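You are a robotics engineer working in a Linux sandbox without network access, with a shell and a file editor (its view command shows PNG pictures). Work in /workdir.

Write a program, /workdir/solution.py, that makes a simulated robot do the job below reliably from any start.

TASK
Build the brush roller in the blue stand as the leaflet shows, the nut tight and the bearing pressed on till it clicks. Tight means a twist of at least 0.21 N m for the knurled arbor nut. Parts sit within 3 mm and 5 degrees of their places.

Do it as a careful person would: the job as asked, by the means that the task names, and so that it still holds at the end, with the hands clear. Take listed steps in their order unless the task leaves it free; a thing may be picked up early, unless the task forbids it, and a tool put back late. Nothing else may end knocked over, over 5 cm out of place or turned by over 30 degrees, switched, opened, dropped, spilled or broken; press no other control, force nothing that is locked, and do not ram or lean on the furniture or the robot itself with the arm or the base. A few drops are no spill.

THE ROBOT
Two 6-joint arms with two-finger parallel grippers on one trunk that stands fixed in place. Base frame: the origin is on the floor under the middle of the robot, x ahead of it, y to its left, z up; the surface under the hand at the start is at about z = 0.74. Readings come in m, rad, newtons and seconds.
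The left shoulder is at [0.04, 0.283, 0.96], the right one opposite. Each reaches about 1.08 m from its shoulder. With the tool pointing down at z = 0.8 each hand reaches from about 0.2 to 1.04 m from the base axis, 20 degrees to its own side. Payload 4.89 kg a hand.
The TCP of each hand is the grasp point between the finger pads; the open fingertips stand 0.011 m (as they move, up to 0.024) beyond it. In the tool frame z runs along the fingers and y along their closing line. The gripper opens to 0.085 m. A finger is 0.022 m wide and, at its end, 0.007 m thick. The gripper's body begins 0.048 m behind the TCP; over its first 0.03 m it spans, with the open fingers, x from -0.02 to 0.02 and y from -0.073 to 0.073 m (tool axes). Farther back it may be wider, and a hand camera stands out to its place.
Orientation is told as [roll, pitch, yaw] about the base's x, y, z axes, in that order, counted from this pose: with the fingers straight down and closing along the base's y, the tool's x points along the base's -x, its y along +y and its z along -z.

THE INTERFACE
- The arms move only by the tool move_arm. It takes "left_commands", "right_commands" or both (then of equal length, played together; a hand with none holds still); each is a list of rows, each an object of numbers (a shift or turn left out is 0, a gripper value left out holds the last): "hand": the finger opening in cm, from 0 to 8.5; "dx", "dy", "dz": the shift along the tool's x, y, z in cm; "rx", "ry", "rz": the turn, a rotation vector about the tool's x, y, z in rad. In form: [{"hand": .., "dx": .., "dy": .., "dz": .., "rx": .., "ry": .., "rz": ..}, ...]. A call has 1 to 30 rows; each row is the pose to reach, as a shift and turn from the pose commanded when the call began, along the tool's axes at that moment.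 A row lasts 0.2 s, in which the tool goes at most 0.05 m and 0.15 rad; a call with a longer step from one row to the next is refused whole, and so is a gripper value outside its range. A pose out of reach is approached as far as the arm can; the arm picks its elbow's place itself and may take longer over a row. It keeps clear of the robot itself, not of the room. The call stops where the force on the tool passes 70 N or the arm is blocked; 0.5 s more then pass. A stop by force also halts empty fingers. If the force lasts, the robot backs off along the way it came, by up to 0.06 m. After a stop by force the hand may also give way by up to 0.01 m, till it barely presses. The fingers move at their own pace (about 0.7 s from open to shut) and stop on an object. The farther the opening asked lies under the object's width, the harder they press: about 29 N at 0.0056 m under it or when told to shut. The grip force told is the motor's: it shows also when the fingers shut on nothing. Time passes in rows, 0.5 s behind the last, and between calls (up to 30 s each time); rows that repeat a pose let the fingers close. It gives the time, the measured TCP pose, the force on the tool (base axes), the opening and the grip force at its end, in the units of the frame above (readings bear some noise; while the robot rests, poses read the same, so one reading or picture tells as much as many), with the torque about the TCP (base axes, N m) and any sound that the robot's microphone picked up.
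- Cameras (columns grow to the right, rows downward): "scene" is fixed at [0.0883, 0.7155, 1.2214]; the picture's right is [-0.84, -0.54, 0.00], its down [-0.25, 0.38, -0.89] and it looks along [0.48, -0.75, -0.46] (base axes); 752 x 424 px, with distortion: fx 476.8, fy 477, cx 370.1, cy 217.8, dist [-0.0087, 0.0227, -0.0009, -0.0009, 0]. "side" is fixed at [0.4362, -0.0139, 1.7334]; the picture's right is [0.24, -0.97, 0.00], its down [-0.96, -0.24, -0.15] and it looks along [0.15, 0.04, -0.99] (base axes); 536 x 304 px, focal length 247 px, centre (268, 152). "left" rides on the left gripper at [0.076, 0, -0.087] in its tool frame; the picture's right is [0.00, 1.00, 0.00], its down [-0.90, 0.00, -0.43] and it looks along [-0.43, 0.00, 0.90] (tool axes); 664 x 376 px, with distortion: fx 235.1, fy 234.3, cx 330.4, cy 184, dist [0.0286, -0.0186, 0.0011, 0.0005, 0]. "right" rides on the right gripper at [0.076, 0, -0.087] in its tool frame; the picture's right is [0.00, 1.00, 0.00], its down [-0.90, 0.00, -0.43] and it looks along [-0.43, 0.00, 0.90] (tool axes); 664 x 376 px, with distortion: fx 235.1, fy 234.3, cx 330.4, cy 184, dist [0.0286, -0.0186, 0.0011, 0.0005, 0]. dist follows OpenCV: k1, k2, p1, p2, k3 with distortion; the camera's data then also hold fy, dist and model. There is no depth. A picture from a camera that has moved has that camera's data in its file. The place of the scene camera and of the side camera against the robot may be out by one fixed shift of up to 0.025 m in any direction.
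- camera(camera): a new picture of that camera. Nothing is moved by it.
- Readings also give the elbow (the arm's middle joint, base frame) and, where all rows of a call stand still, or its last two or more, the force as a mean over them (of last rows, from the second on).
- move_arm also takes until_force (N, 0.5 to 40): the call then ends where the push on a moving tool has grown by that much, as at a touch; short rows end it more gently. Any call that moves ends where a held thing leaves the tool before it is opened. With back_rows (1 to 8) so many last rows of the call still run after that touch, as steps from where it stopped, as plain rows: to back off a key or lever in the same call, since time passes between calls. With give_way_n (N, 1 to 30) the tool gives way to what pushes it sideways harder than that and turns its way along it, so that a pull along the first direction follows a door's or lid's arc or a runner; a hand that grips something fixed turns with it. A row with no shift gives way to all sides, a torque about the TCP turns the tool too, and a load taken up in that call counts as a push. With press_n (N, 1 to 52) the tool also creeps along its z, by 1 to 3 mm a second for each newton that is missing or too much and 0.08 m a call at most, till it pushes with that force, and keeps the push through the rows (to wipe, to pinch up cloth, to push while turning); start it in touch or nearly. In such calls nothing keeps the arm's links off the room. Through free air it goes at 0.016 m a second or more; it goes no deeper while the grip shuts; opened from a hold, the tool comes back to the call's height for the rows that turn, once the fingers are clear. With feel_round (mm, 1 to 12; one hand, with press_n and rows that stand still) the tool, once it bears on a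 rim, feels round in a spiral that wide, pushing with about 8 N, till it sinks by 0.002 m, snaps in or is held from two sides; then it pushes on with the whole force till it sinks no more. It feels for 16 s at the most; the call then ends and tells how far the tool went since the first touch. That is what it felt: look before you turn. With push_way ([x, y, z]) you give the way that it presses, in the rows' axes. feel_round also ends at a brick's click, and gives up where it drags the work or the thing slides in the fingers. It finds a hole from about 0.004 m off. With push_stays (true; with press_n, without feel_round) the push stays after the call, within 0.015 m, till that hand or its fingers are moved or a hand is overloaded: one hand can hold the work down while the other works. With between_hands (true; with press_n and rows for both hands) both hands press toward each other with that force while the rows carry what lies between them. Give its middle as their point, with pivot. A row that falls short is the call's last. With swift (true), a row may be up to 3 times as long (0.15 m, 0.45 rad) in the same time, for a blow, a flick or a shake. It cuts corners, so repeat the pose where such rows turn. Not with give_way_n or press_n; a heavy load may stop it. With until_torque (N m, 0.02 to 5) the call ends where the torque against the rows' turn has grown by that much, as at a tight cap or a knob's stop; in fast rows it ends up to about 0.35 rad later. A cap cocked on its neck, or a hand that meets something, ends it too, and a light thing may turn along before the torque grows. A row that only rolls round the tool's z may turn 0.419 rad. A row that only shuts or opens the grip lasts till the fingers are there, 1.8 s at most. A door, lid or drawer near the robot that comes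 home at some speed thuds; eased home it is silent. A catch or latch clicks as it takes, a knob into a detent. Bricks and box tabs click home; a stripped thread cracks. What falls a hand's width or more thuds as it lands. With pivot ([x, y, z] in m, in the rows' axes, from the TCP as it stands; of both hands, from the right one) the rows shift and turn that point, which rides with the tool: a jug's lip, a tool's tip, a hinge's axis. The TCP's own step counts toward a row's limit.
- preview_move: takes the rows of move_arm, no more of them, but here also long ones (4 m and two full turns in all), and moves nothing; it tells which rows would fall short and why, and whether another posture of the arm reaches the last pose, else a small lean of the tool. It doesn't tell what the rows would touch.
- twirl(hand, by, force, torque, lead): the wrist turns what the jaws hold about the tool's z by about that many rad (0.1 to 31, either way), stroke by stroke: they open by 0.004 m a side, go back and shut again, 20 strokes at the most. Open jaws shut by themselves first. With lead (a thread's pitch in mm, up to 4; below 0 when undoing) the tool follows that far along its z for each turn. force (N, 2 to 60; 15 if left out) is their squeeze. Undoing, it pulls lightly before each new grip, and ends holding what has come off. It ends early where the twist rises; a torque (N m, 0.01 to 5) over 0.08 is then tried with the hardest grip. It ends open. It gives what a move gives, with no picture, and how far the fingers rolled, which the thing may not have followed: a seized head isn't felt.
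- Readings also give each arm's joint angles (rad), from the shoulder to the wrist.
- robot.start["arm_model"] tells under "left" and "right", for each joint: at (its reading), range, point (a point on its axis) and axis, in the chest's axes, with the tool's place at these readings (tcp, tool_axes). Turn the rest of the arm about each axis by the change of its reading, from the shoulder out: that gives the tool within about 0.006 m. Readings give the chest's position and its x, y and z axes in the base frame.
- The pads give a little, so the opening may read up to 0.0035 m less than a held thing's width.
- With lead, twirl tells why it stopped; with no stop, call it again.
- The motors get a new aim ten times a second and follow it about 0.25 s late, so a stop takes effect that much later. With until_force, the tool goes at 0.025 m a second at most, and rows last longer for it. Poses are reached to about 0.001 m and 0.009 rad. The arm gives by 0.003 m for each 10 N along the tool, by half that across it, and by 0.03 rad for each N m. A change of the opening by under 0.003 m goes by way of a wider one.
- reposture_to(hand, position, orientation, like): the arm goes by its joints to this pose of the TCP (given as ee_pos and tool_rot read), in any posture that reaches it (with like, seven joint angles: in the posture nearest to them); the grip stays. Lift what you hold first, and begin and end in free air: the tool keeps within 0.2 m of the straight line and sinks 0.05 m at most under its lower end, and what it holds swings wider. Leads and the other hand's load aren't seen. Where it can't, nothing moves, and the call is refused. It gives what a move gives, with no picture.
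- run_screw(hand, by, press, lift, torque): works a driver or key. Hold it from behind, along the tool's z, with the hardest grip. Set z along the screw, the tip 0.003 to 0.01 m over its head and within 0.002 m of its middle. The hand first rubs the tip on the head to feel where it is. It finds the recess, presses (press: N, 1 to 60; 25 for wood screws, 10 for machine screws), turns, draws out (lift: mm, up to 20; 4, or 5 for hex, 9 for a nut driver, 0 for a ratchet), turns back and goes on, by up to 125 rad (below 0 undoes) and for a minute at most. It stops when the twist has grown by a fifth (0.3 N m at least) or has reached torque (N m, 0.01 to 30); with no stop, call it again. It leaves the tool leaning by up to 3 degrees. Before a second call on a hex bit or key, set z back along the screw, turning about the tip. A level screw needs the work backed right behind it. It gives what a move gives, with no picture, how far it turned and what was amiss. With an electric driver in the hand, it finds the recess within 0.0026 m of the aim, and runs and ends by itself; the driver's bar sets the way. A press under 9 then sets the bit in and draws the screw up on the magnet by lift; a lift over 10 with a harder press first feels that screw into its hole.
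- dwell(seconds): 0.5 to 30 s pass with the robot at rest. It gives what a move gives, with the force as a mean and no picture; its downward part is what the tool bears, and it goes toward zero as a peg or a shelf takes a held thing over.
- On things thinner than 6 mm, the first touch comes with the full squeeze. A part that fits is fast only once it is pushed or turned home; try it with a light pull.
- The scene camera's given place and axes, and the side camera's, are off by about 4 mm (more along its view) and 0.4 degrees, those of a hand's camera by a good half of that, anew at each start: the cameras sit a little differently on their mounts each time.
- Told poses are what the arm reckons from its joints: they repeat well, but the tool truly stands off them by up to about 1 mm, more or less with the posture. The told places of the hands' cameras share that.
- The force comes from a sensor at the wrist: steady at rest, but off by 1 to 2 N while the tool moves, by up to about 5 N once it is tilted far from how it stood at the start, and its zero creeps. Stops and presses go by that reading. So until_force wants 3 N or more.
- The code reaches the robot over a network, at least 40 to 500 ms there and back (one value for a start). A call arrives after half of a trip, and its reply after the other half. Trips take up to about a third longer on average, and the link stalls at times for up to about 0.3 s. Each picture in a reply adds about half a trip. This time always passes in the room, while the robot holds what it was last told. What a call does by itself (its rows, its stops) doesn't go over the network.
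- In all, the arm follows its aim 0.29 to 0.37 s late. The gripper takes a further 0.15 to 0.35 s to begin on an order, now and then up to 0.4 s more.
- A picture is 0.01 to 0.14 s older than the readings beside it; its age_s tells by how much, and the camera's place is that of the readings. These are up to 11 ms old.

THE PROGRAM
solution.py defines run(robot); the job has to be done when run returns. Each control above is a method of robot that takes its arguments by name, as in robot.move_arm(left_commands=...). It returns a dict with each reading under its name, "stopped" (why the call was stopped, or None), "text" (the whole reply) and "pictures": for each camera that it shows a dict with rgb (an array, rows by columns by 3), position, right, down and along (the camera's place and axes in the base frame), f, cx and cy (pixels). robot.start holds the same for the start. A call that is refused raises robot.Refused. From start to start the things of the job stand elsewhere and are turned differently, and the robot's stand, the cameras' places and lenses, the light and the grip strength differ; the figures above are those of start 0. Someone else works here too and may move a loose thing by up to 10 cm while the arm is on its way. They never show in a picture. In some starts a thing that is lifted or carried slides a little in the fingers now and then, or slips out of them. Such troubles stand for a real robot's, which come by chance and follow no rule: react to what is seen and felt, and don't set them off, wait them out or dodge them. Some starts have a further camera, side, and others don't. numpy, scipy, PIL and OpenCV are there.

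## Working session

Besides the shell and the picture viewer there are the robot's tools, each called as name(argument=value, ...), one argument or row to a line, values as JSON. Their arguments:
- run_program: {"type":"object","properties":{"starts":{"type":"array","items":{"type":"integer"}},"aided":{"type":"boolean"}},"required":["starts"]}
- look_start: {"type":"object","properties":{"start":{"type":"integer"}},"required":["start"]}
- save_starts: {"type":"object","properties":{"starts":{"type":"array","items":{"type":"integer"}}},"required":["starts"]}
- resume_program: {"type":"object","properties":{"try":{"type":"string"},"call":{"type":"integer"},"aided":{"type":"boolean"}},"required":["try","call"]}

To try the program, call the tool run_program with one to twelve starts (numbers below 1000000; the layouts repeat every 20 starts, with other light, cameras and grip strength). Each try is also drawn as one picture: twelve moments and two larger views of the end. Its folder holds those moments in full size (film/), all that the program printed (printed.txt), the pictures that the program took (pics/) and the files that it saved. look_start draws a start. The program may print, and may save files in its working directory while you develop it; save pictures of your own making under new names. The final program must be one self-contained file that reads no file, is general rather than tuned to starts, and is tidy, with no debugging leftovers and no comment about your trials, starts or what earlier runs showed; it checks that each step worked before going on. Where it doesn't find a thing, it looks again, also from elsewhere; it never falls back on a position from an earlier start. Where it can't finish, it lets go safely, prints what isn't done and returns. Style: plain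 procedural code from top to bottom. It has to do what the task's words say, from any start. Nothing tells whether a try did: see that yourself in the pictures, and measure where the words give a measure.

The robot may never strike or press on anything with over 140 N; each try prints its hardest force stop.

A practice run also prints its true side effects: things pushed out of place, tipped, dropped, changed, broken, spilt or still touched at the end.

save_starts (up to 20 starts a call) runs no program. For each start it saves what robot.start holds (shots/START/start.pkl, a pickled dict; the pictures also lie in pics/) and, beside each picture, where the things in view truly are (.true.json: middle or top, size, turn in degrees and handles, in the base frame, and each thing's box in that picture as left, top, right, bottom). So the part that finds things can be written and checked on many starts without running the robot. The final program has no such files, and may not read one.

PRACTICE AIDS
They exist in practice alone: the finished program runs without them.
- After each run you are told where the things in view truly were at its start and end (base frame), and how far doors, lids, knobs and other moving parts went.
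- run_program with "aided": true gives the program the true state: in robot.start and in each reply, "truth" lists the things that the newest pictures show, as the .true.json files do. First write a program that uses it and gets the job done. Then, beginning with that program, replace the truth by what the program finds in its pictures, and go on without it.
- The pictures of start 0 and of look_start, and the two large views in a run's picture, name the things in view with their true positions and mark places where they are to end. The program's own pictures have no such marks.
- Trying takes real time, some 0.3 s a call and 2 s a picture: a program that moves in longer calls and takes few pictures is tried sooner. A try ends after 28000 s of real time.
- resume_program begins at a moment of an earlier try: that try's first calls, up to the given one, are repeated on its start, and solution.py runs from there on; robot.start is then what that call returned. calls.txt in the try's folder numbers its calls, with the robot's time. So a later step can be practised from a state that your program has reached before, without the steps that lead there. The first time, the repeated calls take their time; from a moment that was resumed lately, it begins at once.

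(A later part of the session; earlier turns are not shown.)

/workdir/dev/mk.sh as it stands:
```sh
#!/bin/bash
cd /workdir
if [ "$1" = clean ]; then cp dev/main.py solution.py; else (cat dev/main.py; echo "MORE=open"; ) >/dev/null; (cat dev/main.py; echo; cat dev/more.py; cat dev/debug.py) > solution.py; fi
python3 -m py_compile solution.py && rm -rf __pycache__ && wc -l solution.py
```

```bash
cd /workdir && sed -n 480,1000p dev/main.py
```

```text
                                             (-0.02, 0.02, 0.073, 0.04), (-0.04, 0.1, 0.045, 0.062)):
        outside = np.abs(local - [(x_from + x_to) / 2, 0]) - [(x_to - x_from) / 2, half_width]
        gaps = np.linalg.norm(np.maximum(outside, 0), axis=1) + np.minimum(outside.max(1), 0) - things[:, 2]
        gap = min(gap, gaps[things[:, 3] > place[2] + lowest - 0.004].min(initial=1.0))
    return gap


def clear_yaw(job, arm, place, opening, wish=0.0):
    """The yaw near the wish in which the hand gets from where it hovers down to the place with room to spare."""
    things = obstacles(job)
    things = things[np.hypot(*(things[:, :2] - place[:2]).T) < 0.2]
    yaws = yaw_of(arm['frame']) - wrist(arm) + np.linspace(-2.9, 2.9, 59)
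    gaps = np.array([min(clearance(things, spot, yaw, opening) for spot in np.linspace(arm['place'], place, 5)) for yaw in yaws])
    best = (np.minimum(gaps, 0.02) - 0.002 * np.abs(yaws - wish)).argmax()
    return yaws[best], gaps[best]


# ---------------------------------------------------------------- looking about

def on_fixture(job, view, place):
    """Whether what shows at this place is of the stand, the holder or the roller."""
    stand, frame = job['stand']
    sight = np.linspace(place, view['eye'], 60)
    behind_roller = (np.hypot(*(sight - stand)[:, :2].T) < 0.03) & (sight[:, 2] < (job['stack'] or 0) + 0.005)
    return (np.abs(frame.T @ (place - stand))[:2] < PLATE[:2]).all() or apart(place, job['holder']) < 0.038 or behind_roller.any()


def take_in(job, view):
    """Brings the list of loose parts and the map of bare table up to date, and returns the parts in the view."""
    tint, seen = overhead(view, 0.0)
    job['bare'] |= is_wood(tint) & seen
    found = [part for part in find_parts(view) if not on_fixture(job, view, part['place'])]
    job['parts'] = found + [old for old in job['parts'] if all(apart(old['place'], new['place']) > 0.025 for new in found)]
    return found


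def survey(job, lookouts):
    views = []
    for x, y, z, tilt in lookouts:
        arm = arm_for(job, (x, y))
        travel(arm, (x, y), z, 0.085, -tilt)
        views.append(dict(look(arm), arm=arm))
    return views


def confirm_arbor(job, place):
    """Looks from straight above whether the arbor stands about here, and returns its place or None."""
    arm = arm_for(job, place)
    travel(arm, place, opening=0.085)
    view = look(arm)
    place, _, sharpness = fit(view, 'arbor', place, LEVEL, (0.016, 0.016, 0), rounds=2)
    return place if sharpness > 2.8 else None


def calibrate(job, arm):
    """Looks at the stand from high and low and from two sides, to learn how this hand's camera sits."""
    park(next(other for other in job['arms'] if other is not arm))
    stand, frame = job['stand']
    low, views = at_height(stand, TABLE + BLOCK[2] + 0.04), []
    travel(arm, stand, opening=0.085)
    for wish in (0.0, -2.6 * arm['side']):
        rise(arm)
        yaw, gap = clear_yaw(job, arm, low, 0.085, wish)
        turn_to(arm, yaw)
        move(arm, at_height(stand, TRAVEL), turned(yaw=yaw) @ DOWN)
        views.append(look(arm))
        if gap > 0.005:
            move(arm, low, step=0.035)
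            views.append(look(arm))
    arm['mount'], job['stand'], miss = fit_mount(views, stand, frame)
    if miss > 0.6:
        raise RuntimeError('the stand does not show clearly')
    arm['stand'] = job['stand'][0]


def get_bearings(job):
    """Finds the stand and the arbor, calibrates the cameras and lists the loose parts."""
    views = []
    for lookouts in LOOKOUTS:
        views += survey(job, lookouts)
        job['stand'] = find_stand(views)
        places = [place for place in find_holders(views) if job['stand'] and apart(place, job['stand'][0]) > 0.07]
        job['holder'] = next((place for place in (confirm_arbor(job, place) for place in places) if place is not None), None)
        if job['holder'] is not None:
            break
    else:
        raise RuntimeError('the stand and the arbor were not found')
    job['bare'] = share_of_views(views, 0.0, is_wood) > 0
    for arm in sorted(job['arms'], key=lambda arm: arm['side'] * job['holder'][1]):
        calibrate(job, arm)
    for view in views:
        take_in(job, remount(view, view['arm']['mount']))


# ---------------------------------------------------------------- the arbor

def in_hand(arm, place, frame):
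    """A pose in the tool's axes."""
    tool_place, tool_frame = measured_pose(arm)
    return tool_frame.T @ (place - tool_place), tool_frame.T @ frame


def from_hand(arm, held):
    tool_place, tool_frame = measured_pose(arm)
    return tool_place + tool_frame @ held[0], tool_frame @ held[1]


def bring(arm, held, place, yaw=0.0, **how):
    """Moves the held thing, upright, to the place."""
    frame = turned(yaw=yaw) @ held[1].T
    return move(arm, place - frame @ held[0], frame, **how)


def grip_arbor(job, arm):
    """Grips the arbor in its holder and lifts it out. Returns how it sits in the hand, or None."""
    place = confirm_arbor(job, job['holder'])
    if place is None:
        return None
    move(arm, arm['place'], opening=0.045, hold=0)
    move(arm, at_height(place, TRAVEL - 0.02))
    move(arm, place + GRIP * UP, step=0.005, until_force=6)
    place, _, sharpness = fit(look(arm), 'arbor', place, LEVEL, (0.005, 0.005, 0))
    if sharpness < 2.8:
        return None
    move(arm, place + GRIP * UP)
    set_fingers(arm, 0.0)
    if not holds(arm, 0.016):
        set_fingers(arm, 0.045)
        return None
    job['holder'] = place
    held = in_hand(arm, place, LEVEL)
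    arm['load'] = dict(held=held, home=place, width=0.016)
    move(arm, arm['place'] + 0.07 * UP, step=0.012)
    return held


def sink_arbor(arm, held, socket):
    """Sets the foot on the socket and turns it under a light push till the square drops in."""
    rim = TABLE + BLOCK[2]
    bring(arm, held, at_height(socket, rim + 0.005), step=0.02)
    bring(arm, held, at_height(socket, rim - 0.008), step=0.002, until_force=4)
    for yaw in np.arange(0, -1.8, -0.065):
        foot = from_hand(arm, held)[0]
        if foot[2] < rim - 0.005 or not holds(arm, 0.016):
            break
        bring(arm, held, at_height(socket, foot[2]), yaw, hold=3, press_n=6)
    if from_hand(arm, held)[0][2] < rim - 0.005:
        move(arm, arm['place'], hold=14, press_n=8)
    return from_hand(arm, held)[0][2] < FOOT + 0.012


def arbor_top(arm, view):
    """Where the top of the arbor is in the stand, as this view has it."""
    return fit(view, 'tip', at_height(arm['stand'], FOOT), LEVEL, (0.003, 0.003, 0), step=0.0005)[0] + ARBOR * UP


def set_arbor(job):
    arm = arm_for(job, job['holder'])
    for _ in range(4):
        held = grip_arbor(job, arm)
        for _ in range(3):
            if held is None or not holds(arm, 0.016):
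                break
            move(arm, at_height(arm['place'], TABLE + BLOCK[2] + 0.025 + held[0][2]), step=0.012)
            move(arm, at_height(arm['stand'] + [0.06, 0, 0], arm['place'][2]), DOWN, step=0.025, hold=2)
            if not holds(arm, 0.016):
                break
            view = look(arm)
            socket = fit(view, 'stand', arm['stand'], job['stand'][1], (0.002, 0.002, 0))[0]
            held = in_hand(arm, *fit(view, 'arbor', *from_hand(arm, held), (0.004, 0.001, 0.005), (0, 0.03, 0))[:2])
            arm['load']['held'] = held
            if sink_arbor(arm, held, socket):
                set_fingers(arm, 0.05)
                arm['load'], job['stack'] = None, FOOT + COLLAR
                travel(arm, arm['stand'])
                view = look(arm)
                place, _, sharpness = fit(view, 'arbor', at_height(arm['stand'], FOOT), LEVEL, (0, 0, 0.035))
                if sharpness > 2.5 and abs(place[2] - FOOT) < 0.004:
                    return
                raise RuntimeError('the arbor does not sit right in the stand')
        put_back(arm)
    raise RuntimeError('the arbor did not go into the stand')


# ---------------------------------------------------------------- the rings

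def grip_part(job, arm, part):
    """Goes down on a part, looking again on the way, and lifts it. Returns whether it is in the hand."""
    kind, place = part['kind'], part['place']
    width = 2 * PARTS[kind]['radius']
    opening, grip_height = width + 0.014, TABLE + 0.002 + finger_reach(width)
    yaw, gap = clear_yaw(job, arm, at_height(place, grip_height), opening)
    if gap < -0.004 or apart(within_reach(arm, at_height(place, grip_height)), place) > 0.012:
        return False
    turn_to(arm, yaw)
    frame = turned(yaw=yaw) @ DOWN
    for z, how in ((grip_height + 0.045, dict(step=0.035)), (grip_height, dict(step=0.005, until_force=7))):
        stopped = move(arm, at_height(place, z), frame, opening, **how)
        view, before = look(arm), place
        place, _, sharpness = fit(view, kind, place, LEVEL, (0.009, 0.009, 0))
        if stopped or apart(place, before) > 0.005 or unlikeness(view, kind, place, sharpness) > 12:
            return False
    if apart(place, arm['place']) > 0.001:
        move(arm, at_height(place, grip_height), frame)
    set_fingers(arm, 0.0)
    if not holds(arm, width):
        set_fingers(arm, opening)
        return False
    held_place, _ = in_hand(arm, place, LEVEL)
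    arm['load'] = dict(held=(held_place * [1, 0, 1], DOWN), home=place, width=width)
    rise(arm)
    return True


def fetch(job, kind):
    """Finds a loose part of this kind and returns the arm that has lifted it."""
    rounds = iter(LOOKOUTS)
    for _ in range(12):
        known = [part for part in job['parts'] if part['kind'] == kind]
        if not known:
            for view in survey(job, next(rounds, ())):
                take_in(job, view)
            continue
        part = min(known, key=lambda part: part['miss'] + 10 * apart(part['place'], job['stand'][0]))
        arm = arm_for(job, part['place'])
        travel(arm, part['place'] + [0.015, 0, 0], opening=0.085)
        job['parts'] = [other for other in job['parts'] if other is not part]
        here = [new for new in take_in(job, look(arm)) if new['kind'] == kind and apart(new['place'], part['place']) < 0.02]
        if here:
            job['parts'] = [other for other in job['parts'] if other is not here[0]]
            move(arm, within_reach(arm, at_height(here[0]['place'], TRAVEL)), hold=0)
            if grip_part(job, arm, here[0]):
                return arm
            job['parts'].append(here[0])
    raise RuntimeError(f'the {kind} could not be picked up')


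def put_back(arm):
    """Sets what the hand still holds down where it came from, and opens."""
    load, arm['load'] = arm['load'], None
    if load and holds(arm, load['width']):
        travel(arm, load['home'])
        bring(arm, load['held'], load['home'] + 0.04 * UP, step=0.03)
        bring(arm, load['held'], load['home'], step=0.004, until_force=5)
    set_fingers(arm, min(load['width'] + 0.014, 0.085) if load else 0.085)
    rise(arm)
    set_fingers(arm, 0.085)


def line_up(arm, kind):
    """Measures the held ring and the arbor's top in one picture and brings the ring just over it. Returns the top."""
    if holds(arm, arm['load']['width']):
        travel(arm, arm['stand'] + [0.045, 0, 0], TRAVEL + 0.005)
    if not holds(arm, arm['load']['width']):
        return None
    view = look(arm)
    top = arbor_top(arm, view)
    place, frame = from_hand(arm, arm['load']['held'])
    steady, _, sharpness = fit(view, kind, place, frame, (0.001, 0.001, 0), step=0.0005)
    loose, tilted, best = fit(view, kind, place, frame, (0.008, 0.001, 0.008), (0, 0.36, 0))
    slid = best > 1.1 * sharpness or np.linalg.norm(steady - place) > 0.0014
    arm['load']['held'] = in_hand(arm, *((loose, tilted @ turned(pitch=0.035)) if slid else (steady, frame)))
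    bring(arm, arm['load']['held'], top + (PARTS[kind]['height'] + 0.005) * UP, step=0.02)
    return top


def lower_onto(arm, kind, top, seat):
    """Lowers the ring down the arbor to its seat, or as far as it goes. Returns whether it is round the arbor."""
    held, height = arm['load']['held'], PARTS[kind]['height']
    goal = max(seat - 0.001, top[2] - PALM - held[0][2] - height)
    for force in (4, 9):
        bring(arm, held, at_height(top, goal + height), step=0.002, until_force=force)
        if not holds(arm, arm['load']['width']):
            return False
        if from_hand(arm, held)[0][2] - height > top[2] - 0.005:
            move(arm, arm['place'], hold=3, press_n=8, feel_round=4)
            top = at_height(from_hand(arm, held)[0], top[2])
        elif from_hand(arm, held)[0][2] - height < goal + 0.004:
            break
    return from_hand(arm, held)[0][2] - height < top[2] - 0.009


def thread_on(arm, kind, seat):
    """Lets the held ring go on the arbor and says so. One that won't go on is put back, one that got away is left."""
    for _ in range(3):
        top = line_up(arm, kind)
        if top is None:
            break
        if lower_onto(arm, kind, top, seat):
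            set_fingers(arm, arm['load']['width'] + 0.012)
            arm['load'] = None
            return True
    put_back(arm)
    return False


def shows_on_arbor(arm, kind, seat):
    """Backs off and looks whether a ring of this kind lies on the arbor at this height."""
    travel(arm, arm['stand'] - [0.03, 0, 0], opening=0.085)
    view, expected = look(arm), at_height(arm['stand'], seat + PARTS[kind]['height'])
    arm['top'] = arbor_top(arm, view)
    seated, lodged = (fit(view, kind, expected + lift * UP, LEVEL, (0, 0, 0.004))[2] for lift in (0.0, 0.011))
    face = tints_round(view, expected, 0.0115, np.pi, 4.0)
    brightness, redness, _ = face.mean(0)
    unlike_bare_steel = {'flange': brightness < -0.55, 'bearing': redness > 0.1}.get(kind, True)
    return colour_miss(face, kind, 'face').mean() < 10 and unlike_bare_steel and lodged < max(1.2 * seated, 3.5)


def press_down(arm, shaft, lowest, force):
    """Straddles the arbor with the fingertips and pushes what sits on it down, at most to this height."""
    opening = shaft + 0.004
    travel(arm, arm['top'], opening=opening)
    goal = max(lowest + finger_reach(opening), arm['top'][2] - PALM)
    move(arm, at_height(arm['top'], goal), step=0.003, until_force=force)


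def put_on(job, kind, seat):
    """Gets a ring of this kind onto the arbor and down to this height. Returns the arm that did it."""
    for _ in range(8):
        arm = fetch(job, kind)
        went_on = thread_on(arm, kind, seat)
        near = apart(arm['place'], arm['stand']) < 0.08
        if not went_on:
            take_in(job, look(arm))
        if near and shows_on_arbor(arm, kind, seat):
            return arm
        if went_on:
            press_down(arm, 0.016, seat + PARTS[kind]['height'], 8)
            if shows_on_arbor(arm, kind, seat):
                return arm
            raise RuntimeError(f'the {kind} does not sit in its place')
    raise RuntimeError(f'the {kind} did not go on')


# ---------------------------------------------------------------- the nut and the bearing

def regrip_nut(arm, z, wrist_goal):
    """Lets go of the nut, turns the wrist back, centres the hand on the arbor and grips. Returns the idle torque."""
    set_fingers(arm, 0.045)
    roll(arm, wrist(arm) - wrist_goal)
    move(arm, at_height(arm['top'], z), turned(yaw=yaw_of(arm['frame'])) @ DOWN, step=0.015, hold=0)
    idle = reading(arm, 'ft_torque')[2]
    set_fingers(arm, 0.0)
    if not holds(arm, 2 * PARTS['nut']['radius']):
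        raise RuntimeError('the nut is not where it should be on the arbor')
    return idle


def screw_nut(arm, seat):
    """Runs the nut down stroke by stroke, then tightens it in small steps. Returns the highest twist."""
    above_seat = 0.0025 + finger_reach(2 * PARTS['nut']['radius'])
    z, lowest = FOOT + THREAD + above_seat, seat + above_seat
    travel(arm, arm['top'], opening=0.045)
    idle = []
    for _ in range(14):
        idle.append(regrip_nut(arm, z, 2.4))
        sink = min(LEAD * 4.8 / (2 * np.pi), z - lowest)
        z -= sink
        if roll(arm, 4.8, sink, until_torque=0.1) and z < lowest + LEAD:
            break
    highest = 0.0
    for _ in range(3):
        idle.append(regrip_nut(arm, lowest, 1.0))
        for _ in range(12):
            roll(arm, 0.09, hold=2)
            twist = reading(arm, 'ft_torque')[2] - np.mean(idle)
            highest = max(highest, twist)
            if twist > 1.6 * TIGHT:
                arm['reply'] = arm['robot'].dwell(seconds=1.0)
                if reading(arm, 'ft_torque')[2] - np.mean(idle) > 1.1 * TIGHT:
                    return highest
    return highest


def put_on_nut(job):
    arm = put_on(job, 'nut', FOOT + THREAD)
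    twist = screw_nut(arm, job['stack'])
    set_fingers(arm, 0.048)
    if twist < 1.1 * TIGHT or not shows_on_arbor(arm, 'nut', job['stack']):
        raise RuntimeError('the nut did not get tight')


def put_on_bearing(job):
    seat = FOOT + SHOULDER
    for arm in job['arms']:
        arm['clicked'] = False
    arm = put_on(job, 'bearing', seat)
    for force in (15, 25, 40):
        if not arm['clicked']:
            press_down(arm, 0.012, seat + PARTS['bearing']['height'] - 0.015, force)
    if not arm['clicked'] or not shows_on_arbor(arm, 'bearing', seat):
        raise RuntimeError('the bearing did not click on')


def build(job, step):
    if step == 'arbor':
        get_bearings(job)
        set_arbor(job)
    elif step == 'bearing':
        put_on_bearing(job)
    else:
        if step == 'nut':
            put_on_nut(job)
        else:
            put_on(job, step, job['stack'])
        job['stack'] += PARTS[step]['height']


def run(robot):
    arms = [dict(robot=robot, name=name, side=side, reply=robot.start, mount=np.zeros(6), load=None, parked=False, clicked=False)
            for name, side in (('left', 1), ('right', -1))]
    for arm in arms:
        arm['place'], arm['frame'] = measured_pose(arm)
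    job = dict(arms=arms, parts=[], stack=None)
    to_do = ['arbor', *ORDER]
    try:
        while to_do:
            build(job, to_do[0])
            to_do.pop(0)
        print('The brush roller is built.')
    except (RuntimeError, robot.Refused) as trouble:
        print(f'Stopped: {trouble}. Not done: {", ".join(to_do)}.')
    for arm in arms:
        try:
            if arm['load']:
                put_back(arm)
            park(arm)
        except (RuntimeError, robot.Refused) as trouble:
            print(f'The {arm["name"]} hand could not be parked: {trouble}.')
```

```bash
cd /workdir && cat dev/debug.py dev/more.py dev/runlog.py dev/show.py dev/mont.py; cat dev/t_arbor.py; cat dev/exp_drop.py; nproc; free -g
```

```text
# ================= DEBUG WRAPPER =================
import functools as _ft, time as _time, pickle as _pk
np.set_printoptions(precision=1, suppress=True, linewidth=220)
_log = open('log.txt', 'w', buffering=1)
_D = dict(depth=0, t=0, pic=0, truth=None, quiet=0)
def _p(*a): print('%6.1f' % _D['t'], '  ' * _D['depth'], *a, file=_log)
def _f(x):
    if isinstance(x, np.ndarray):
        if x.shape == (3, 3): return 'R' + str(np.degrees(Rotation.from_matrix(x).as_euler('xyz')))
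        return str(x * 1000) if x.size < 10 else '<arr>'
    if isinstance(x, dict): return x.get('name') or (x['kind'] + _f(x['place']) + '%.1f' % x['miss'] if 'kind' in x else '.')
    if isinstance(x, (list, tuple)): return '(' + ' '.join(_f(y) for y in x) + ')'
    if isinstance(x, (float, np.floating)): return '%.4g' % x
    return str(x)
def _wrap(name, enter=True, quiet=False):
    if name not in globals(): return
    fn = globals()[name]
    @_ft.wraps(fn)
    def w(*a, **k):
        if _D['quiet']: return fn(*a, **k)
        if enter: _p(name, _f([x for x in a if not isinstance(x, dict) or 'name' in x or 'kind' in x]))
        _D['depth'] += 1; _D['quiet'] += quiet
        try: r = fn(*a, **k)
        finally: _D['depth'] -= 1; _D['quiet'] -= quiet
        if not enter: _p(name, _f([x for x in a if not isinstance(x, dict)][:2]), '->', _f(r))
        elif r is not None: _p(name, '->', _f(r))
        return r
    globals()[name] = w
for _n in 'get_bearings calibrate confirm_arbor set_arbor grip_arbor sink_arbor fetch grip_part put_back line_up lower_onto thread_on shows_on_arbor press_down put_on put_on_nut put_on_bearing screw_nut survey'.split() + MORE: _wrap(_n)
for _n in 'fit fit_mount find_stand find_holders take_in clear_yaw unlikeness'.split() + MOREQ: _wrap(_n, False, True)
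class _Spy:
    def __init__(s, robot): s.r = robot; s.start = robot.start; s.Refused = robot.Refused; s.n = 0
    def __getattr__(s, name):
        def call(**k):
            s.n += 1
            r = getattr(s.r, name)(**k)
            if name == 'camera':
                _p('#%d PIC' % s.n, k['camera'])
                T = r.get('truth')
                if T:
                    old = _D['truth'] or []
                    for t in T:
                        key = (t['name'], tuple(t['centre']), t['tilt'], t['yaw'] // 8)
                        if key not in old and t['name'] != 'leaflet': _p('     TRUTH', t['name'], t['centre'], 'yaw', t['yaw'], 'tilt', t['tilt'], t['foot_top_z']); old.append(key)
                    _D['truth'] = old
            elif 'time' in r:
                _D['t'] = r['time']
                h = 'left' if 'left_commands' in k else 'right' if 'right_commands' in k else k.get('hand', _D.get('h', 'left')); _D['h'] = h
                extra = [l for l in r['text'].split('\n') if l.strip() and not l.startswith(('left', 'right', 'chest', 'time', 'truth'))]
                _p('#%d' % s.n, name[:5], h[0], np.array(r[h + '_ee_pos']) * 1000, np.degrees(r[h + '_tool_rot']), 'F', np.array(r[h + '_contact_force']), 'Tz', r[h + '_ft_torque'][2], 'w %.1f' % (r[h + '_gripper_width'] * 1000), r[h + '_gripper_force'], {a: b for a, b in k.items() if 'commands' not in a} or '', ' | '.join(e[:330] for e in extra))
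            return r
        return call
_run = run
def run(robot):
    _run(_Spy(robot))
    print('sim time', _D['t'])
MORE = []; MOREQ = []
import re,glob,json,numpy as np,cv2,sys
sys.path.insert(0,'/workdir/dev')
import main as M
def nums(s): return np.array([float(x) for x in re.findall(r'-?\d+\.?\d*(?:e-?\d+)?',s)])
def pics(run):
    """yield dict(n, cam, file, mount, stand, ctx (stack of (name,args)), after (log lines until next call))"""
    L=open(f'/workdir/runs/{run}/log.txt').read().split('\n')
    files=sorted((f for f in glob.glob(f'/workdir/runs/{run}/pics/*.png') if not f.split('/')[-1].startswith('000')),key=lambda f:int(f.split('/')[-1].split('_')[0]))
    mount={'left':np.zeros(6),'right':np.zeros(6)}; stand={}; ctx=[]; i=0; cam=None
    for j,l in enumerate(L):
        if len(l)<8 or not re.match(r'\s*\d+\.\d ',l): continue
        body=l[7:]; depth=(len(body)-len(body.lstrip())-1)//2; body=body.strip()
        m=re.match(r'#(\d+) PIC (\w+)',body)
        if m:
            cam=m[2]; after=[]
            for k in L[j+1:]:
                if '#' in k[:24]: break
                after.append(k[7:].strip())
            if i<len(files): yield dict(run=run,n=int(m[1]),cam=cam,file=files[i],mount=mount.get(cam),stand=stand.get(cam),ctx=[c for d,c in ctx if d<depth],after=after)
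            i+=1
        elif body.startswith('fit_mount'):
            r=body.split('->')[1]; v=re.findall(r'\[([^\]]*)\]',r); mount[cam]=nums(v[0])/1000; stand[cam]=nums(v[1])/1000
        elif re.match(r'\w+ \(',body) and '->' not in body:
            ctx=[(d,c) for d,c in ctx if d<depth]+[(depth,body)]
def load(p):
    d=json.load(open(p['file'][:-4]+'.json')); d['rgb']=cv2.imread(p['file'])[:,:,::-1].copy(); return d
def view(p): return M.make_view(load(p),p['mount'])
import cv2,numpy as np
def overlay(project,view,rgb,pts,half=60,scale=5,centre=None,text=''):
    u=project(view,pts); c=np.round(u.reshape(-1,2).mean(0) if centre is None else centre).astype(int)
    hx,hy=(half,half) if np.isscalar(half) else half
    im=cv2.copyMakeBorder(rgb,300,300,300,300,0)[c[1]+300-hy:c[1]+300+hy,c[0]+300-hx:c[0]+300+hx]
    im=cv2.resize(im,None,fx=scale,fy=scale,interpolation=cv2.INTER_CUBIC)[:,:,::-1].copy()
    for l in (u-(c-[hx,hy])+.5)*scale-.5:
        for q in l[::2]: cv2.circle(im,tuple(np.round(q).astype(int)),0 if scale<4 else 1,(0,255,0),-1)
    cv2.putText(im,text,(3,12),0,.4,(0,255,255),1)
    return im
def sheet(ims,cols,out='/tmp/m.png'):
    ims=list(ims)
    while len(ims)%cols: ims.append(np.zeros_like(ims[0]))
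    cv2.imwrite(out,np.vstack([np.hstack(ims[i:i+cols]) for i in range(0,len(ims),cols)]))
import sys,cv2,numpy as np
# usage: mont.py out scale cols flip files...
out,sc,cols,flip=sys.argv[1],float(sys.argv[2]),int(sys.argv[3]),int(sys.argv[4])
ims=[]
for n in sys.argv[5:]:
    im=cv2.imread(n)
    if flip: im=im[::-1,::-1]
    im=cv2.resize(im,None,fx=sc,fy=sc,interpolation=cv2.INTER_CUBIC if sc>=1 else cv2.INTER_AREA)
    cv2.putText(im,'/'.join(n.split('/')[-2:]),(4,16),0,0.5,(0,255,255),1)
    ims.append(im)
h=max(i.shape[0] for i in ims); w=max(i.shape[1] for i in ims)
ims=[cv2.copyMakeBorder(i,0,h-i.shape[0],0,w-i.shape[1],0) for i in ims]
while len(ims)%cols: ims.append(np.zeros_like(ims[0]))
cv2.imwrite(out,np.vstack([np.hstack(ims[i:i+cols]) for i in range(0,len(ims),cols)]))
import sys,time; sys.path.insert(0,'/workdir/dev')
from runlog import *; from show import *
from main import *
np.set_printoptions(precision=1,suppress=True,linewidth=200)
def standing(view, around, z):
    out=[]
    for dx in np.arange(-0.12,0.121,0.03):
        for dy in np.arange(-0.15,0.151,0.03):
            p=at_height(around+[dx,dy,0],z)
            if in_sight(view,p): out.append(fit(view,'arbor',p,LEVEL,(0.015,0.015,0),step=0.0015,rounds=2))
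    return sorted(out,key=lambda f:-f[2])
def lying(view):
    tint,seen=overhead(view,0.011)
    other=(~is_wood(tint)|~seen).astype(np.float32)
    grid=np.stack(np.meshgrid(*[np.arange(-45,46)*CELL]*2,indexing='ij'),-1)
    yaws,scores=np.arange(0,np.pi,0.06),[]
    for yaw in yaws:
        along,across=np.abs(grid@turned(yaw=yaw)[:2,:2]).transpose(2,0,1)
        bar,flank=(along<0.088)&(across<0.005),(along<0.088)&(np.abs(across-0.019)<0.005)
        scores.append(cv2.filter2D(other,-1,(bar/bar.sum()-flank/flank.sum()).astype(np.float32)))
    out=[]
    for cell in peaks(np.max(scores,0),0.35,3):
        for yaw in yaws[np.argmax(scores,0)[cell]]+np.array([0,np.pi]):
            frame=turned(pitch=np.pi/2+0.055,yaw=yaw)
            foot=at_height(MAP[cell],TABLE+0.011)-ARBOR/2*frame[:,2]
            out.append((*fit(view,'arbor',foot,frame,(0,0.012,0.03),(0.1,0,0),0.002),np.max(scores,0)[cell]))
    return sorted(out,key=lambda f:-f[2])
ims=[]
for s in range(60,72):
    run=f'016_start{s}'; P=[p for p in pics(run) if p['cam']=='left']
    T=nums([l for l in open(f'runs/{run}/log.txt') if 'TRUTH arbor [' in l][-1].split('TRUTH')[1])
    for p in (P[-4],P[-1]):
        v=view(p); t=time.time()
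        S=standing(v,p['stand']+[0.04,0.08,0],TABLE); L=lying(v)
        far=[f for f in S if apart(f[0],S[0][0])>0.02]
        c=lambda f:(f[0]+f[1][:,2]*ARBOR/2-T[:3])*1000
        print(s,'tilt',T[4],'stand',c(S[0]),'%.2f next %.2f'%(S[0][2],far[0][2]),'| lie',*[f'{c(f)} {f[2]:.2f} ({f[3]:.2f})' for f in L[:3]],'%.1fs'%(time.time()-t))
        f=max([S[0]]+L[:1],key=lambda f:f[2])
        if p is P[-1]: ims.append(overlay(project,v,load(p)['rgb'],f[0]+outline('arbor',f[1].T@(v['eye']-f[0]))@f[1].T,half=80,scale=3,text=str(s)))
sheet(ims,4)
def run(robot):
    arms = [dict(robot=robot, name=name, side=side, reply=robot.start, mount=np.zeros(6), load=None, parked=False, clicked=False)
            for name, side in (('left', 1), ('right', -1))]
    for arm in arms:
        arm['place'], arm['frame'] = measured_pose(arm)
    job = dict(arms=arms, parts=[], stack=None)
    rng = np.random.default_rng(int(robot.start['pictures']['left']['rgb'].astype(int).sum()))
    get_bearings(job)
    arm = arm_for(job, job['holder'])
    mid = (job['holder'] + arm['stand']) / 2
    def shots():
        travel(arm, mid + [0.03, 0, 0], 1.08, 0.085); look(arm)
        move(arm, at_height(mid + [0.03, 0.12, 0], 1.08)); look(arm)
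        move(arm, at_height(mid + [0.03, -0.12, 0], 1.08)); look(arm)
    shots()
    held = grip_arbor(job, arm)
    goal = at_height(arm['stand'] + [0.06, 0, 0], arm['place'][2])
    share = rng.uniform(0.05, 1.0); speed = rng.choice([0.012, 0.025, 0.035])
    _p('DROP share', share, 'speed', speed)
    if rng.random() < 0.25:
        move(arm, goal, step=0.025); goal = at_height(arm['stand'], goal[2]); share = rng.uniform(0.2, 0.8); speed = 0.01
        _p('DROP over the stand', share)
    d = goal - arm['place']; n = int(np.linalg.norm(d) / speed) + 1; k = max(int(share * n) - 1, 0)
    loc = arm['frame'].T @ d * 100
    rows = [dict(dx=loc[0] * i / n, dy=loc[1] * i / n, dz=0.0, hand=0.0 if i <= k else 2.2) for i in range(1, n + 1)]
    arm['reply'] = robot.move_arm(**{arm['name'] + '_commands': rows}); arm['place'], arm['frame'] = measured_pose(arm)
    move(arm, at_height(arm['place'], 1.08))
    shots()
    r = robot.camera(camera='scene')
    c = [t['centre'] for t in r['truth'] if t['name'] == 'arbor']
    if c:
        travel(arm, np.array(c[0]) + [0.015, 0, 0], 1.0); look(arm)
2
               total        used        free      shared  buff/cache   available
Mem:               3           0           3           0           0           3
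Swap:              0           0           0
```

View /workdir/start0/pics/000_scene.png

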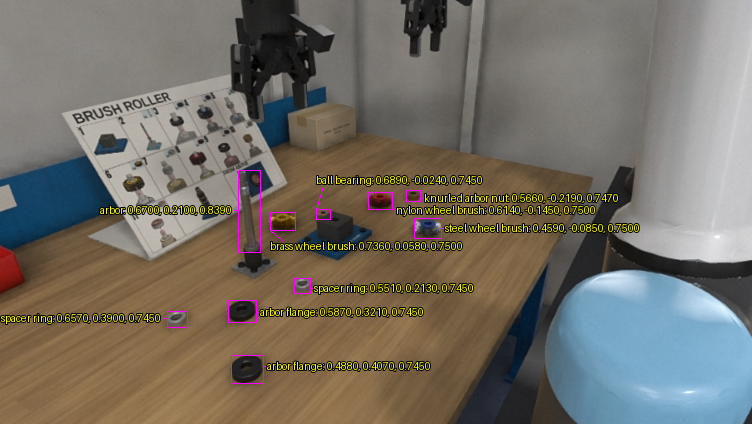

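```bash
cd /workdir && dev/mk.sh && cp dev/main.py dev/v3.py
```

```text
968 solution.py
```

run_program(
  starts=[72,73,74,75,76,77,78,79,86,87,89,91],
  aided=true,
)

```text
start 72: the program ran to its end; ended at 640 s after 351 calls; force stops 0; side effects: none; picture: runs/017_start72/film.png
truly, at the start (base frame, m): arbor middle [0.72, 0.11, 0.839], turned -78.0 degrees; arbor flange middle [0.565, 0.184, 0.745], turned 164.0 degrees; steel wheel brush middle [0.696, -0.313, 0.75], turned -97.0 degrees; spacer ring middle [0.841, 0.041, 0.745], turned 70.0 degrees; brass wheel brush middle [0.796, -0.141, 0.75], turned -98.0 degrees; spacer ring middle [0.715, 0.295, 0.745], turned -86.0 degrees; nylon wheel brush middle [0.501, -0.381, 0.75], turned 74.0 degrees; arbor flange middle [0.797, 0.183, 0.745], turned 131.0 degrees; knurled arbor nut middle [0.86, -0.335, 0.747], turned 75.0 degrees; ball bearing middle [0.504, -0.125, 0.745], turned 169.0 degrees
truly, at the end (base frame, m): arbor middle [0.65, -0.05, 0.849], turned -92.0 degrees; arbor flange middle [0.65, -0.05, 0.898], turned 149.0 degrees; steel wheel brush middle [0.65, -0.05, 0.819], turned -102.0 degrees; spacer ring middle [0.65, -0.05, 0.835], turned 70.0 degrees; brass wheel brush middle [0.65, -0.05, 0.851], turned -102.0 degrees; spacer ring middle [0.65, -0.05, 0.867], turned -98.0 degrees; nylon wheel brush middle [0.65, -0.05, 0.882], turned 69.0 degrees; arbor flange middle [0.65, -0.05, 0.803], turned 136.0 degrees; knurled arbor nut middle [0.65, -0.05, 0.911], turned 48.0 degrees; ball bearing middle [0.65, -0.05, 0.927], turned 167.0 degrees
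The brush roller is built.
sim time 639.8

start 73: the program ran to its end; ended at 643 s after 347 calls; force stops 0; side effects: none; picture: runs/017_start73/film.png
truly, at the start (base frame, m): arbor middle [0.72, 0.26, 0.839], turned -78.0 degrees; arbor flange middle [0.501, 0.236, 0.745], turned -13.0 degrees; steel wheel brush middle [0.839, -0.059, 0.75], turned 136.0 degrees; spacer ring middle [0.571, 0.088, 0.745], turned -179.0 degrees; brass wheel brush middle [0.728, -0.057, 0.75], turned -156.0 degrees; spacer ring middle [0.674, 0.499, 0.745], turned 168.0 degrees; nylon wheel brush middle [0.699, -0.223, 0.75], turned 144.0 degrees; arbor flange middle [0.605, 0.319, 0.745], turned -55.0 degrees; knurled arbor nut middle [0.808, 0.091, 0.747], turned -57.0 degrees; ball bearing middle [0.613, 0.003, 0.745], turned -101.0 degrees
truly, at the end (base frame, m): arbor middle [0.65, 0.1, 0.849], turned -92.0 degrees; arbor flange middle [0.65, 0.1, 0.898], turned -29.0 degrees; steel wheel brush middle [0.65, 0.1, 0.819], turned 133.0 degrees; spacer ring middle [0.65, 0.1, 0.835], turned 161.0 degrees; brass wheel brush middle [0.65, 0.1, 0.851], turned -165.0 degrees; spacer ring middle [0.65, 0.1, 0.867], turned 154.0 degrees; nylon wheel brush middle [0.65, 0.1, 0.882], turned 131.0 degrees; arbor flange middle [0.65, 0.1, 0.803], turned -41.0 degrees; knurled arbor nut middle [0.65, 0.1, 0.911], turned -80.0 degrees; ball bearing middle [0.65, 0.1, 0.927], turned -172.0 degrees
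The brush roller is built.
sim time 643.0

start 74: the program ran to its end; ended at 637 s after 365 calls; force stops 0; side effects: none; picture: runs/017_start74/film.png
truly, at the start (base frame, m): arbor middle [0.72, 0.26, 0.839], turned -78.0 degrees; arbor flange middle [0.541, 0.128, 0.745], turned -121.0 degrees; steel wheel brush middle [0.805, 0.134, 0.75], turned 41.0 degrees; spacer ring middle [0.572, 0.222, 0.745], turned -76.0 degrees; brass wheel brush middle [0.547, -0.01, 0.75], turned 78.0 degrees; spacer ring middle [0.733, 0.184, 0.745], turned -17.0 degrees; nylon wheel brush middle [0.592, -0.209, 0.75], turned -92.0 degrees; arbor flange middle [0.628, 0.429, 0.745], turned -35.0 degrees; knurled arbor nut middle [0.769, -0.309, 0.747], turned 35.0 degrees; ball bearing middle [0.83, -0.079, 0.745], turned 55.0 degrees
truly, at the end (base frame, m): arbor middle [0.65, 0.1, 0.849], turned -92.0 degrees; arbor flange middle [0.65, 0.1, 0.803], turned -126.0 degrees; steel wheel brush middle [0.65, 0.1, 0.819], turned 32.0 degrees; spacer ring middle [0.65, 0.1, 0.867], turned -87.0 degrees; brass wheel brush middle [0.65, 0.1, 0.851], turned 68.0 degrees; spacer ring middle [0.65, 0.1, 0.835], turned 80.0 degrees; nylon wheel brush middle [0.65, 0.1, 0.882], turned -116.0 degrees; arbor flange middle [0.65, 0.1, 0.898], turned -48.0 degrees; knurled arbor nut middle [0.65, 0.1, 0.911], turned 33.0 degrees; ball bearing middle [0.65, 0.1, 0.927], turned 47.0 degrees
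The brush roller is built.
sim time 636.8

start 75: the program ran to its end; ended at 543 s after 330 calls; force stops 0; side effects: none; picture: runs/017_start75/film.png
truly, at the start (base frame, m): arbor middle [0.67, 0.21, 0.839], turned -78.0 degrees; arbor flange middle [0.568, 0.189, 0.745], turned 102.0 degrees; steel wheel brush middle [0.474, 0.031, 0.75], turned 145.0 degrees; spacer ring middle [0.629, 0.155, 0.745], turned -176.0 degrees; brass wheel brush middle [0.612, -0.154, 0.75], turned -17.0 degrees; spacer ring middle [0.441, 0.104, 0.745], turned -101.0 degrees; nylon wheel brush middle [0.528, -0.224, 0.75], turned -169.0 degrees; arbor flange middle [0.784, 0.022, 0.745], turned 91.0 degrees; knurled arbor nut middle [0.725, -0.322, 0.747], turned 129.0 degrees; ball bearing middle [0.513, -0.062, 0.745], turned -159.0 degrees
truly, at the end (base frame, m): arbor middle [0.6, 0.05, 0.849], turned -92.0 degrees; arbor flange middle [0.6, 0.05, 0.803], turned 104.0 degrees; steel wheel brush middle [0.6, 0.05, 0.819], turned 140.0 degrees; spacer ring middle [0.6, 0.05, 0.835], turned -55.0 degrees; brass wheel brush middle [0.6, 0.05, 0.851], turned -26.0 degrees; spacer ring middle [0.6, 0.05, 0.867], turned -117.0 degrees; nylon wheel brush middle [0.6, 0.05, 0.882], turned 177.0 degrees; arbor flange middle [0.6, 0.05, 0.898], turned 79.0 degrees; knurled arbor nut middle [0.6, 0.05, 0.911], turned 97.0 degrees; ball bearing middle [0.6, 0.05, 0.927], turned -161.0 degrees
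The brush roller is built.
sim time 542.8

start 76: the program ran to its end; ended at 650 s after 354 calls; force stops 0; side effects: none; picture: runs/017_start76/film.png
truly, at the start (base frame, m): arbor middle [0.72, 0.16, 0.839], turned -78.0 degrees; arbor flange middle [0.801, 0.099, 0.745], turned 90.0 degrees; steel wheel brush middle [0.55, -0.102, 0.75], turned 153.0 degrees; spacer ring middle [0.551, 0.265, 0.745], turned -139.0 degrees; brass wheel brush middle [0.79, 0.018, 0.75], turned 141.0 degrees; spacer ring middle [0.598, 0.163, 0.745], turned 88.0 degrees; nylon wheel brush middle [0.794, -0.168, 0.75], turned 37.0 degrees; arbor flange middle [0.775, 0.271, 0.745], turned -76.0 degrees; knurled arbor nut middle [0.713, -0.208, 0.747], turned 120.0 degrees; ball bearing middle [0.582, -0.296, 0.745], turned 91.0 degrees
truly, at the end (base frame, m): arbor middle [0.65, 0.0, 0.849], turned -92.0 degrees; arbor flange middle [0.65, 0.0, 0.898], turned 60.0 degrees; steel wheel brush middle [0.65, 0.0, 0.819], turned 140.0 degrees; spacer ring middle [0.65, 0.0, 0.867], turned -146.0 degrees; brass wheel brush middle [0.65, 0.0, 0.851], turned 176.0 degrees; spacer ring middle [0.65, 0.0, 0.835], turned 80.0 degrees; nylon wheel brush middle [0.65, 0.0, 0.882], turned 33.0 degrees; arbor flange middle [0.65, 0.0, 0.803], turned -82.0 degrees; knurled arbor nut middle [0.65, 0.0, 0.911], turned 91.0 degrees; ball bearing middle [0.65, 0.0, 0.927], turned 92.0 degrees
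The brush roller is built.
sim time 649.5

start 77: the program ran to its end; ended at 722 s after 366 calls; force stops 0; side effects: none; picture: runs/017_start77/film.png
truly, at the start (base frame, m): arbor middle [0.67, 0.21, 0.839], turned -78.0 degrees; arbor flange middle [0.752, 0.076, 0.745], turned -163.0 degrees; steel wheel brush middle [0.575, -0.165, 0.75], turned -165.0 degrees; spacer ring middle [0.497, 0.218, 0.745], turned 119.0 degrees; brass wheel brush middle [0.723, -0.211, 0.75], turned 70.0 degrees; spacer ring middle [0.548, 0.381, 0.745], turned -137.0 degrees; nylon wheel brush middle [0.742, -0.038, 0.75], turned 136.0 degrees; arbor flange middle [0.465, 0.052, 0.745], turned 65.0 degrees; knurled arbor nut middle [0.483, -0.064, 0.747], turned 10.0 degrees; ball bearing middle [0.554, -0.347, 0.745], turned 31.0 degrees; leaflet middle [0.949, 0.038, 0.873], turned -87.0 degrees
truly, at the end (base frame, m): arbor middle [0.6, 0.05, 0.849], turned -92.0 degrees; arbor flange middle [0.6, 0.05, 0.898], turned 179.0 degrees; steel wheel brush middle [0.6, 0.05, 0.819], turned 174.0 degrees; spacer ring middle [0.6, 0.05, 0.835], turned 107.0 degrees; brass wheel brush middle [0.6, 0.05, 0.851], turned 69.0 degrees; spacer ring middle [0.6, 0.05, 0.867], turned -147.0 degrees; nylon wheel brush middle [0.6, 0.05, 0.882], turned 129.0 degrees; arbor flange middle [0.6, 0.05, 0.803], turned 55.0 degrees; knurled arbor nut middle [0.6, 0.05, 0.911], turned -13.0 degrees; ball bearing middle [0.6, 0.05, 0.927], turned 35.0 degrees
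The brush roller is built.
sim time 722.0

start 78: the program ran to its end; ended at 543 s after 312 calls; force stops 0; side effects: none; picture: runs/017_start78/film.png
truly, at the start (base frame, m): arbor middle [0.67, 0.26, 0.839], turned -78.0 degrees; arbor flange middle [0.527, 0.279, 0.745], turned -109.0 degrees; steel wheel brush middle [0.755, 0.001, 0.75], turned 137.0 degrees; spacer ring middle [0.741, 0.193, 0.745], turned -169.0 degrees; brass wheel brush middle [0.375, -0.047, 0.75], turned -58.0 degrees; spacer ring middle [0.57, 0.46, 0.745], turned 171.0 degrees; nylon wheel brush middle [0.679, -0.169, 0.75], turned -173.0 degrees; arbor flange middle [0.646, 0.401, 0.745], turned 11.0 degrees; knurled arbor nut middle [0.641, -0.278, 0.747], turned 174.0 degrees; ball bearing middle [0.787, -0.141, 0.745], turned 173.0 degrees; supply carton middle [1.025, -0.41, 0.79], turned -94.0 degrees
truly, at the end (base frame, m): arbor middle [0.6, 0.1, 0.849], turned -92.0 degrees; arbor flange middle [0.6, 0.1, 0.803], turned -108.0 degrees; steel wheel brush middle [0.6, 0.1, 0.819], turned 127.0 degrees; spacer ring middle [0.6, 0.1, 0.835], turned -171.0 degrees; brass wheel brush middle [0.6, 0.1, 0.851], turned -67.0 degrees; spacer ring middle [0.6, 0.1, 0.867], turned 150.0 degrees; nylon wheel brush middle [0.6, 0.1, 0.882], turned 172.0 degrees; arbor flange middle [0.6, 0.1, 0.898], turned -7.0 degrees; knurled arbor nut middle [0.6, 0.1, 0.911], turned 129.0 degrees; ball bearing middle [0.6, 0.1, 0.927], turned 174.0 degrees
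The brush roller is built.
sim time 543.2

start 79: the program ran to its end; ended at 604 s after 323 calls; force stops 0; side effects: none; picture: runs/017_start79/film.png
truly, at the start (base frame, m): arbor middle [0.67, 0.31, 0.839], turned -78.0 degrees; arbor flange middle [0.498, 0.48, 0.745], turned -168.0 degrees; steel wheel brush middle [0.75, -0.063, 0.75], turned 99.0 degrees; spacer ring middle [0.658, 0.4, 0.745], turned 58.0 degrees; brass wheel brush middle [0.462, -0.224, 0.75], turned 92.0 degrees; spacer ring middle [0.603, 0.52, 0.745], turned -78.0 degrees; nylon wheel brush middle [0.754, 0.156, 0.75], turned 131.0 degrees; arbor flange middle [0.512, 0.214, 0.745], turned 82.0 degrees; knurled arbor nut middle [0.556, -0.307, 0.747], turned 31.0 degrees; ball bearing middle [0.594, 0.017, 0.745], turned 38.0 degrees; supply carton middle [1.025, -0.36, 0.79], turned -94.0 degrees
truly, at the end (base frame, m): arbor middle [0.6, 0.15, 0.849], turned -92.0 degrees; arbor flange middle [0.6, 0.15, 0.898], turned 49.0 degrees; steel wheel brush middle [0.6, 0.15, 0.819], turned 99.0 degrees; spacer ring middle [0.6, 0.15, 0.867], turned 49.0 degrees; brass wheel brush middle [0.6, 0.15, 0.851], turned 72.0 degrees; spacer ring middle [0.6, 0.15, 0.835], turned -76.0 degrees; nylon wheel brush middle [0.6, 0.15, 0.882], turned 121.0 degrees; arbor flange middle [0.6, 0.15, 0.803], turned 68.0 degrees; knurled arbor nut middle [0.6, 0.15, 0.911], turned 8.0 degrees; ball bearing middle [0.6, 0.15, 0.927], turned 41.0 degrees
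The brush roller is built.
sim time 604.1

start 86: the program ran to its end; ended at 605 s after 330 calls; force stops 0; side effects: none; picture: runs/017_start86/film.png
truly, at the start (base frame, m): arbor middle [0.67, 0.26, 0.839], turned -78.0 degrees; arbor flange middle [0.503, -0.024, 0.745], turned -121.0 degrees; steel wheel brush middle [0.442, -0.322, 0.75], turned 100.0 degrees; spacer ring middle [0.696, 0.178, 0.745], turned -85.0 degrees; brass wheel brush middle [0.754, 0.095, 0.75], turned 126.0 degrees; spacer ring middle [0.744, 0.301, 0.745], turned 82.0 degrees; nylon wheel brush middle [0.509, -0.149, 0.75], turned -148.0 degrees; arbor flange middle [0.569, 0.397, 0.745], turned 88.0 degrees; knurled arbor nut middle [0.81, -0.315, 0.747], turned -94.0 degrees; ball bearing middle [0.691, -0.094, 0.745], turned 50.0 degrees; leaflet middle [0.931, 0.079, 0.873], turned -89.0 degrees
truly, at the end (base frame, m): arbor middle [0.6, 0.1, 0.849], turned -92.0 degrees; arbor flange middle [0.6, 0.1, 0.803], turned -128.0 degrees; steel wheel brush middle [0.6, 0.1, 0.819], turned 95.0 degrees; spacer ring middle [0.6, 0.1, 0.835], turned -87.0 degrees; brass wheel brush middle [0.6, 0.1, 0.851], turned 111.0 degrees; spacer ring middle [0.6, 0.1, 0.867], turned 63.0 degrees; nylon wheel brush middle [0.6, 0.1, 0.882], turned -165.0 degrees; arbor flange middle [0.6, 0.1, 0.898], turned 67.0 degrees; knurled arbor nut middle [0.6, 0.1, 0.911], turned -130.0 degrees; ball bearing middle [0.6, 0.1, 0.927], turned 51.0 degrees
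The brush roller is built.
sim time 605.0

start 87: the program ran to its end; ended at 627 s after 330 calls; force stops 0; side effects: none; picture: runs/017_start87/film.png
truly, at the start (base frame, m): arbor middle [0.72, 0.26, 0.839], turned -78.0 degrees; arbor flange middle [0.61, 0.384, 0.745], turned 100.0 degrees; steel wheel brush middle [0.728, 0.092, 0.75], turned 52.0 degrees; spacer ring middle [0.73, 0.434, 0.745], turned -63.0 degrees; brass wheel brush middle [0.822, 0.005, 0.75], turned 18.0 degrees; spacer ring middle [0.823, 0.292, 0.745], turned 35.0 degrees; nylon wheel brush middle [0.592, -0.069, 0.75], turned -70.0 degrees; arbor flange middle [0.826, 0.206, 0.745], turned 119.0 degrees; knurled arbor nut middle [0.69, -0.143, 0.747], turned 53.0 degrees; ball bearing middle [0.663, -0.285, 0.745], turned 27.0 degrees
truly, at the end (base frame, m): arbor middle [0.65, 0.1, 0.849], turned -92.0 degrees; arbor flange middle [0.65, 0.1, 0.898], turned 97.0 degrees; steel wheel brush middle [0.65, 0.1, 0.819], turned -125.0 degrees; spacer ring middle [0.65, 0.1, 0.867], turned -79.0 degrees; brass wheel brush middle [0.65, 0.1, 0.851], turned 16.0 degrees; spacer ring middle [0.65, 0.1, 0.835], turned 32.0 degrees; nylon wheel brush middle [0.65, 0.1, 0.882], turned -73.0 degrees; arbor flange middle [0.65, 0.1, 0.803], turned 110.0 degrees; knurled arbor nut middle [0.65, 0.1, 0.911], turned 24.0 degrees; ball bearing middle [0.65, 0.1, 0.927], turned 27.0 degrees
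The brush roller is built.
sim time 627.1

start 89: the program ran to its end; ended at 596 s after 328 calls; force stops 0; side effects: none; picture: runs/017_start89/film.png
truly, at the start (base frame, m): arbor middle [0.72, 0.21, 0.839], turned -78.0 degrees; arbor flange middle [0.627, 0.292, 0.745], turned 161.0 degrees; steel wheel brush middle [0.54, -0.266, 0.75], turned 65.0 degrees; spacer ring middle [0.818, 0.056, 0.745], turned -158.0 degrees; brass wheel brush middle [0.498, 0.09, 0.75], turned 120.0 degrees; spacer ring middle [0.584, 0.226, 0.745], turned 75.0 degrees; nylon wheel brush middle [0.793, -0.113, 0.75], turned -86.0 degrees; arbor flange middle [0.866, 0.338, 0.745], turned 128.0 degrees; knurled arbor nut middle [0.647, -0.178, 0.747], turned 124.0 degrees; ball bearing middle [0.726, -0.034, 0.745], turned -156.0 degrees
truly, at the end (base frame, m): arbor middle [0.65, 0.05, 0.849], turned -92.0 degrees; arbor flange middle [0.65, 0.05, 0.803], turned 162.0 degrees; steel wheel brush middle [0.65, 0.05, 0.819], turned 50.0 degrees; spacer ring middle [0.65, 0.05, 0.835], turned 177.0 degrees; brass wheel brush middle [0.65, 0.05, 0.851], turned 109.0 degrees; spacer ring middle [0.65, 0.05, 0.867], turned 58.0 degrees; nylon wheel brush middle [0.65, 0.05, 0.882], turned -106.0 degrees; arbor flange middle [0.65, 0.05, 0.898], turned 110.0 degrees; knurled arbor nut middle [0.65, 0.05, 0.911], turned 80.0 degrees; ball bearing middle [0.65, 0.05, 0.927], turned 98.0 degrees
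The brush roller is built.
sim time 595.6

start 91: the program ran to its end; ended at 692 s after 360 calls; force stops 0; side effects: none; picture: runs/017_start91/film.png
truly, at the start (base frame, m): arbor middle [0.67, 0.16, 0.839], turned -78.0 degrees; arbor flange middle [0.704, -0.033, 0.745], turned -84.0 degrees; steel wheel brush middle [0.41, -0.038, 0.75], turned 46.0 degrees; spacer ring middle [0.556, 0.124, 0.745], turned 99.0 degrees; brass wheel brush middle [0.507, -0.039, 0.75], turned 117.0 degrees; spacer ring middle [0.481, 0.129, 0.745], turned -107.0 degrees; nylon wheel brush middle [0.558, -0.362, 0.75], turned 109.0 degrees; arbor flange middle [0.714, 0.062, 0.745], turned 58.0 degrees; knurled arbor nut middle [0.653, -0.177, 0.747], turned -53.0 degrees; ball bearing middle [0.505, -0.239, 0.745], turned 123.0 degrees; leaflet middle [0.894, 0.013, 0.873], turned -87.0 degrees
truly, at the end (base frame, m): arbor middle [0.6, 0.0, 0.849], turned -92.0 degrees; arbor flange middle [0.6, 0.0, 0.803], turned -110.0 degrees; steel wheel brush middle [0.6, 0.0, 0.819], turned 41.0 degrees; spacer ring middle [0.6, 0.0, 0.835], turned 99.0 degrees; brass wheel brush middle [0.6, 0.0, 0.851], turned 110.0 degrees; spacer ring middle [0.6, 0.0, 0.867], turned -117.0 degrees; nylon wheel brush middle [0.6, 0.0, 0.882], turned 92.0 degrees; arbor flange middle [0.6, 0.0, 0.898], turned 61.0 degrees; knurled arbor nut middle [0.6, 0.0, 0.911], turned -95.0 degrees; ball bearing middle [0.6, 0.0, 0.927], turned 122.0 degrees
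The brush roller is built.
sim time 691.5
```

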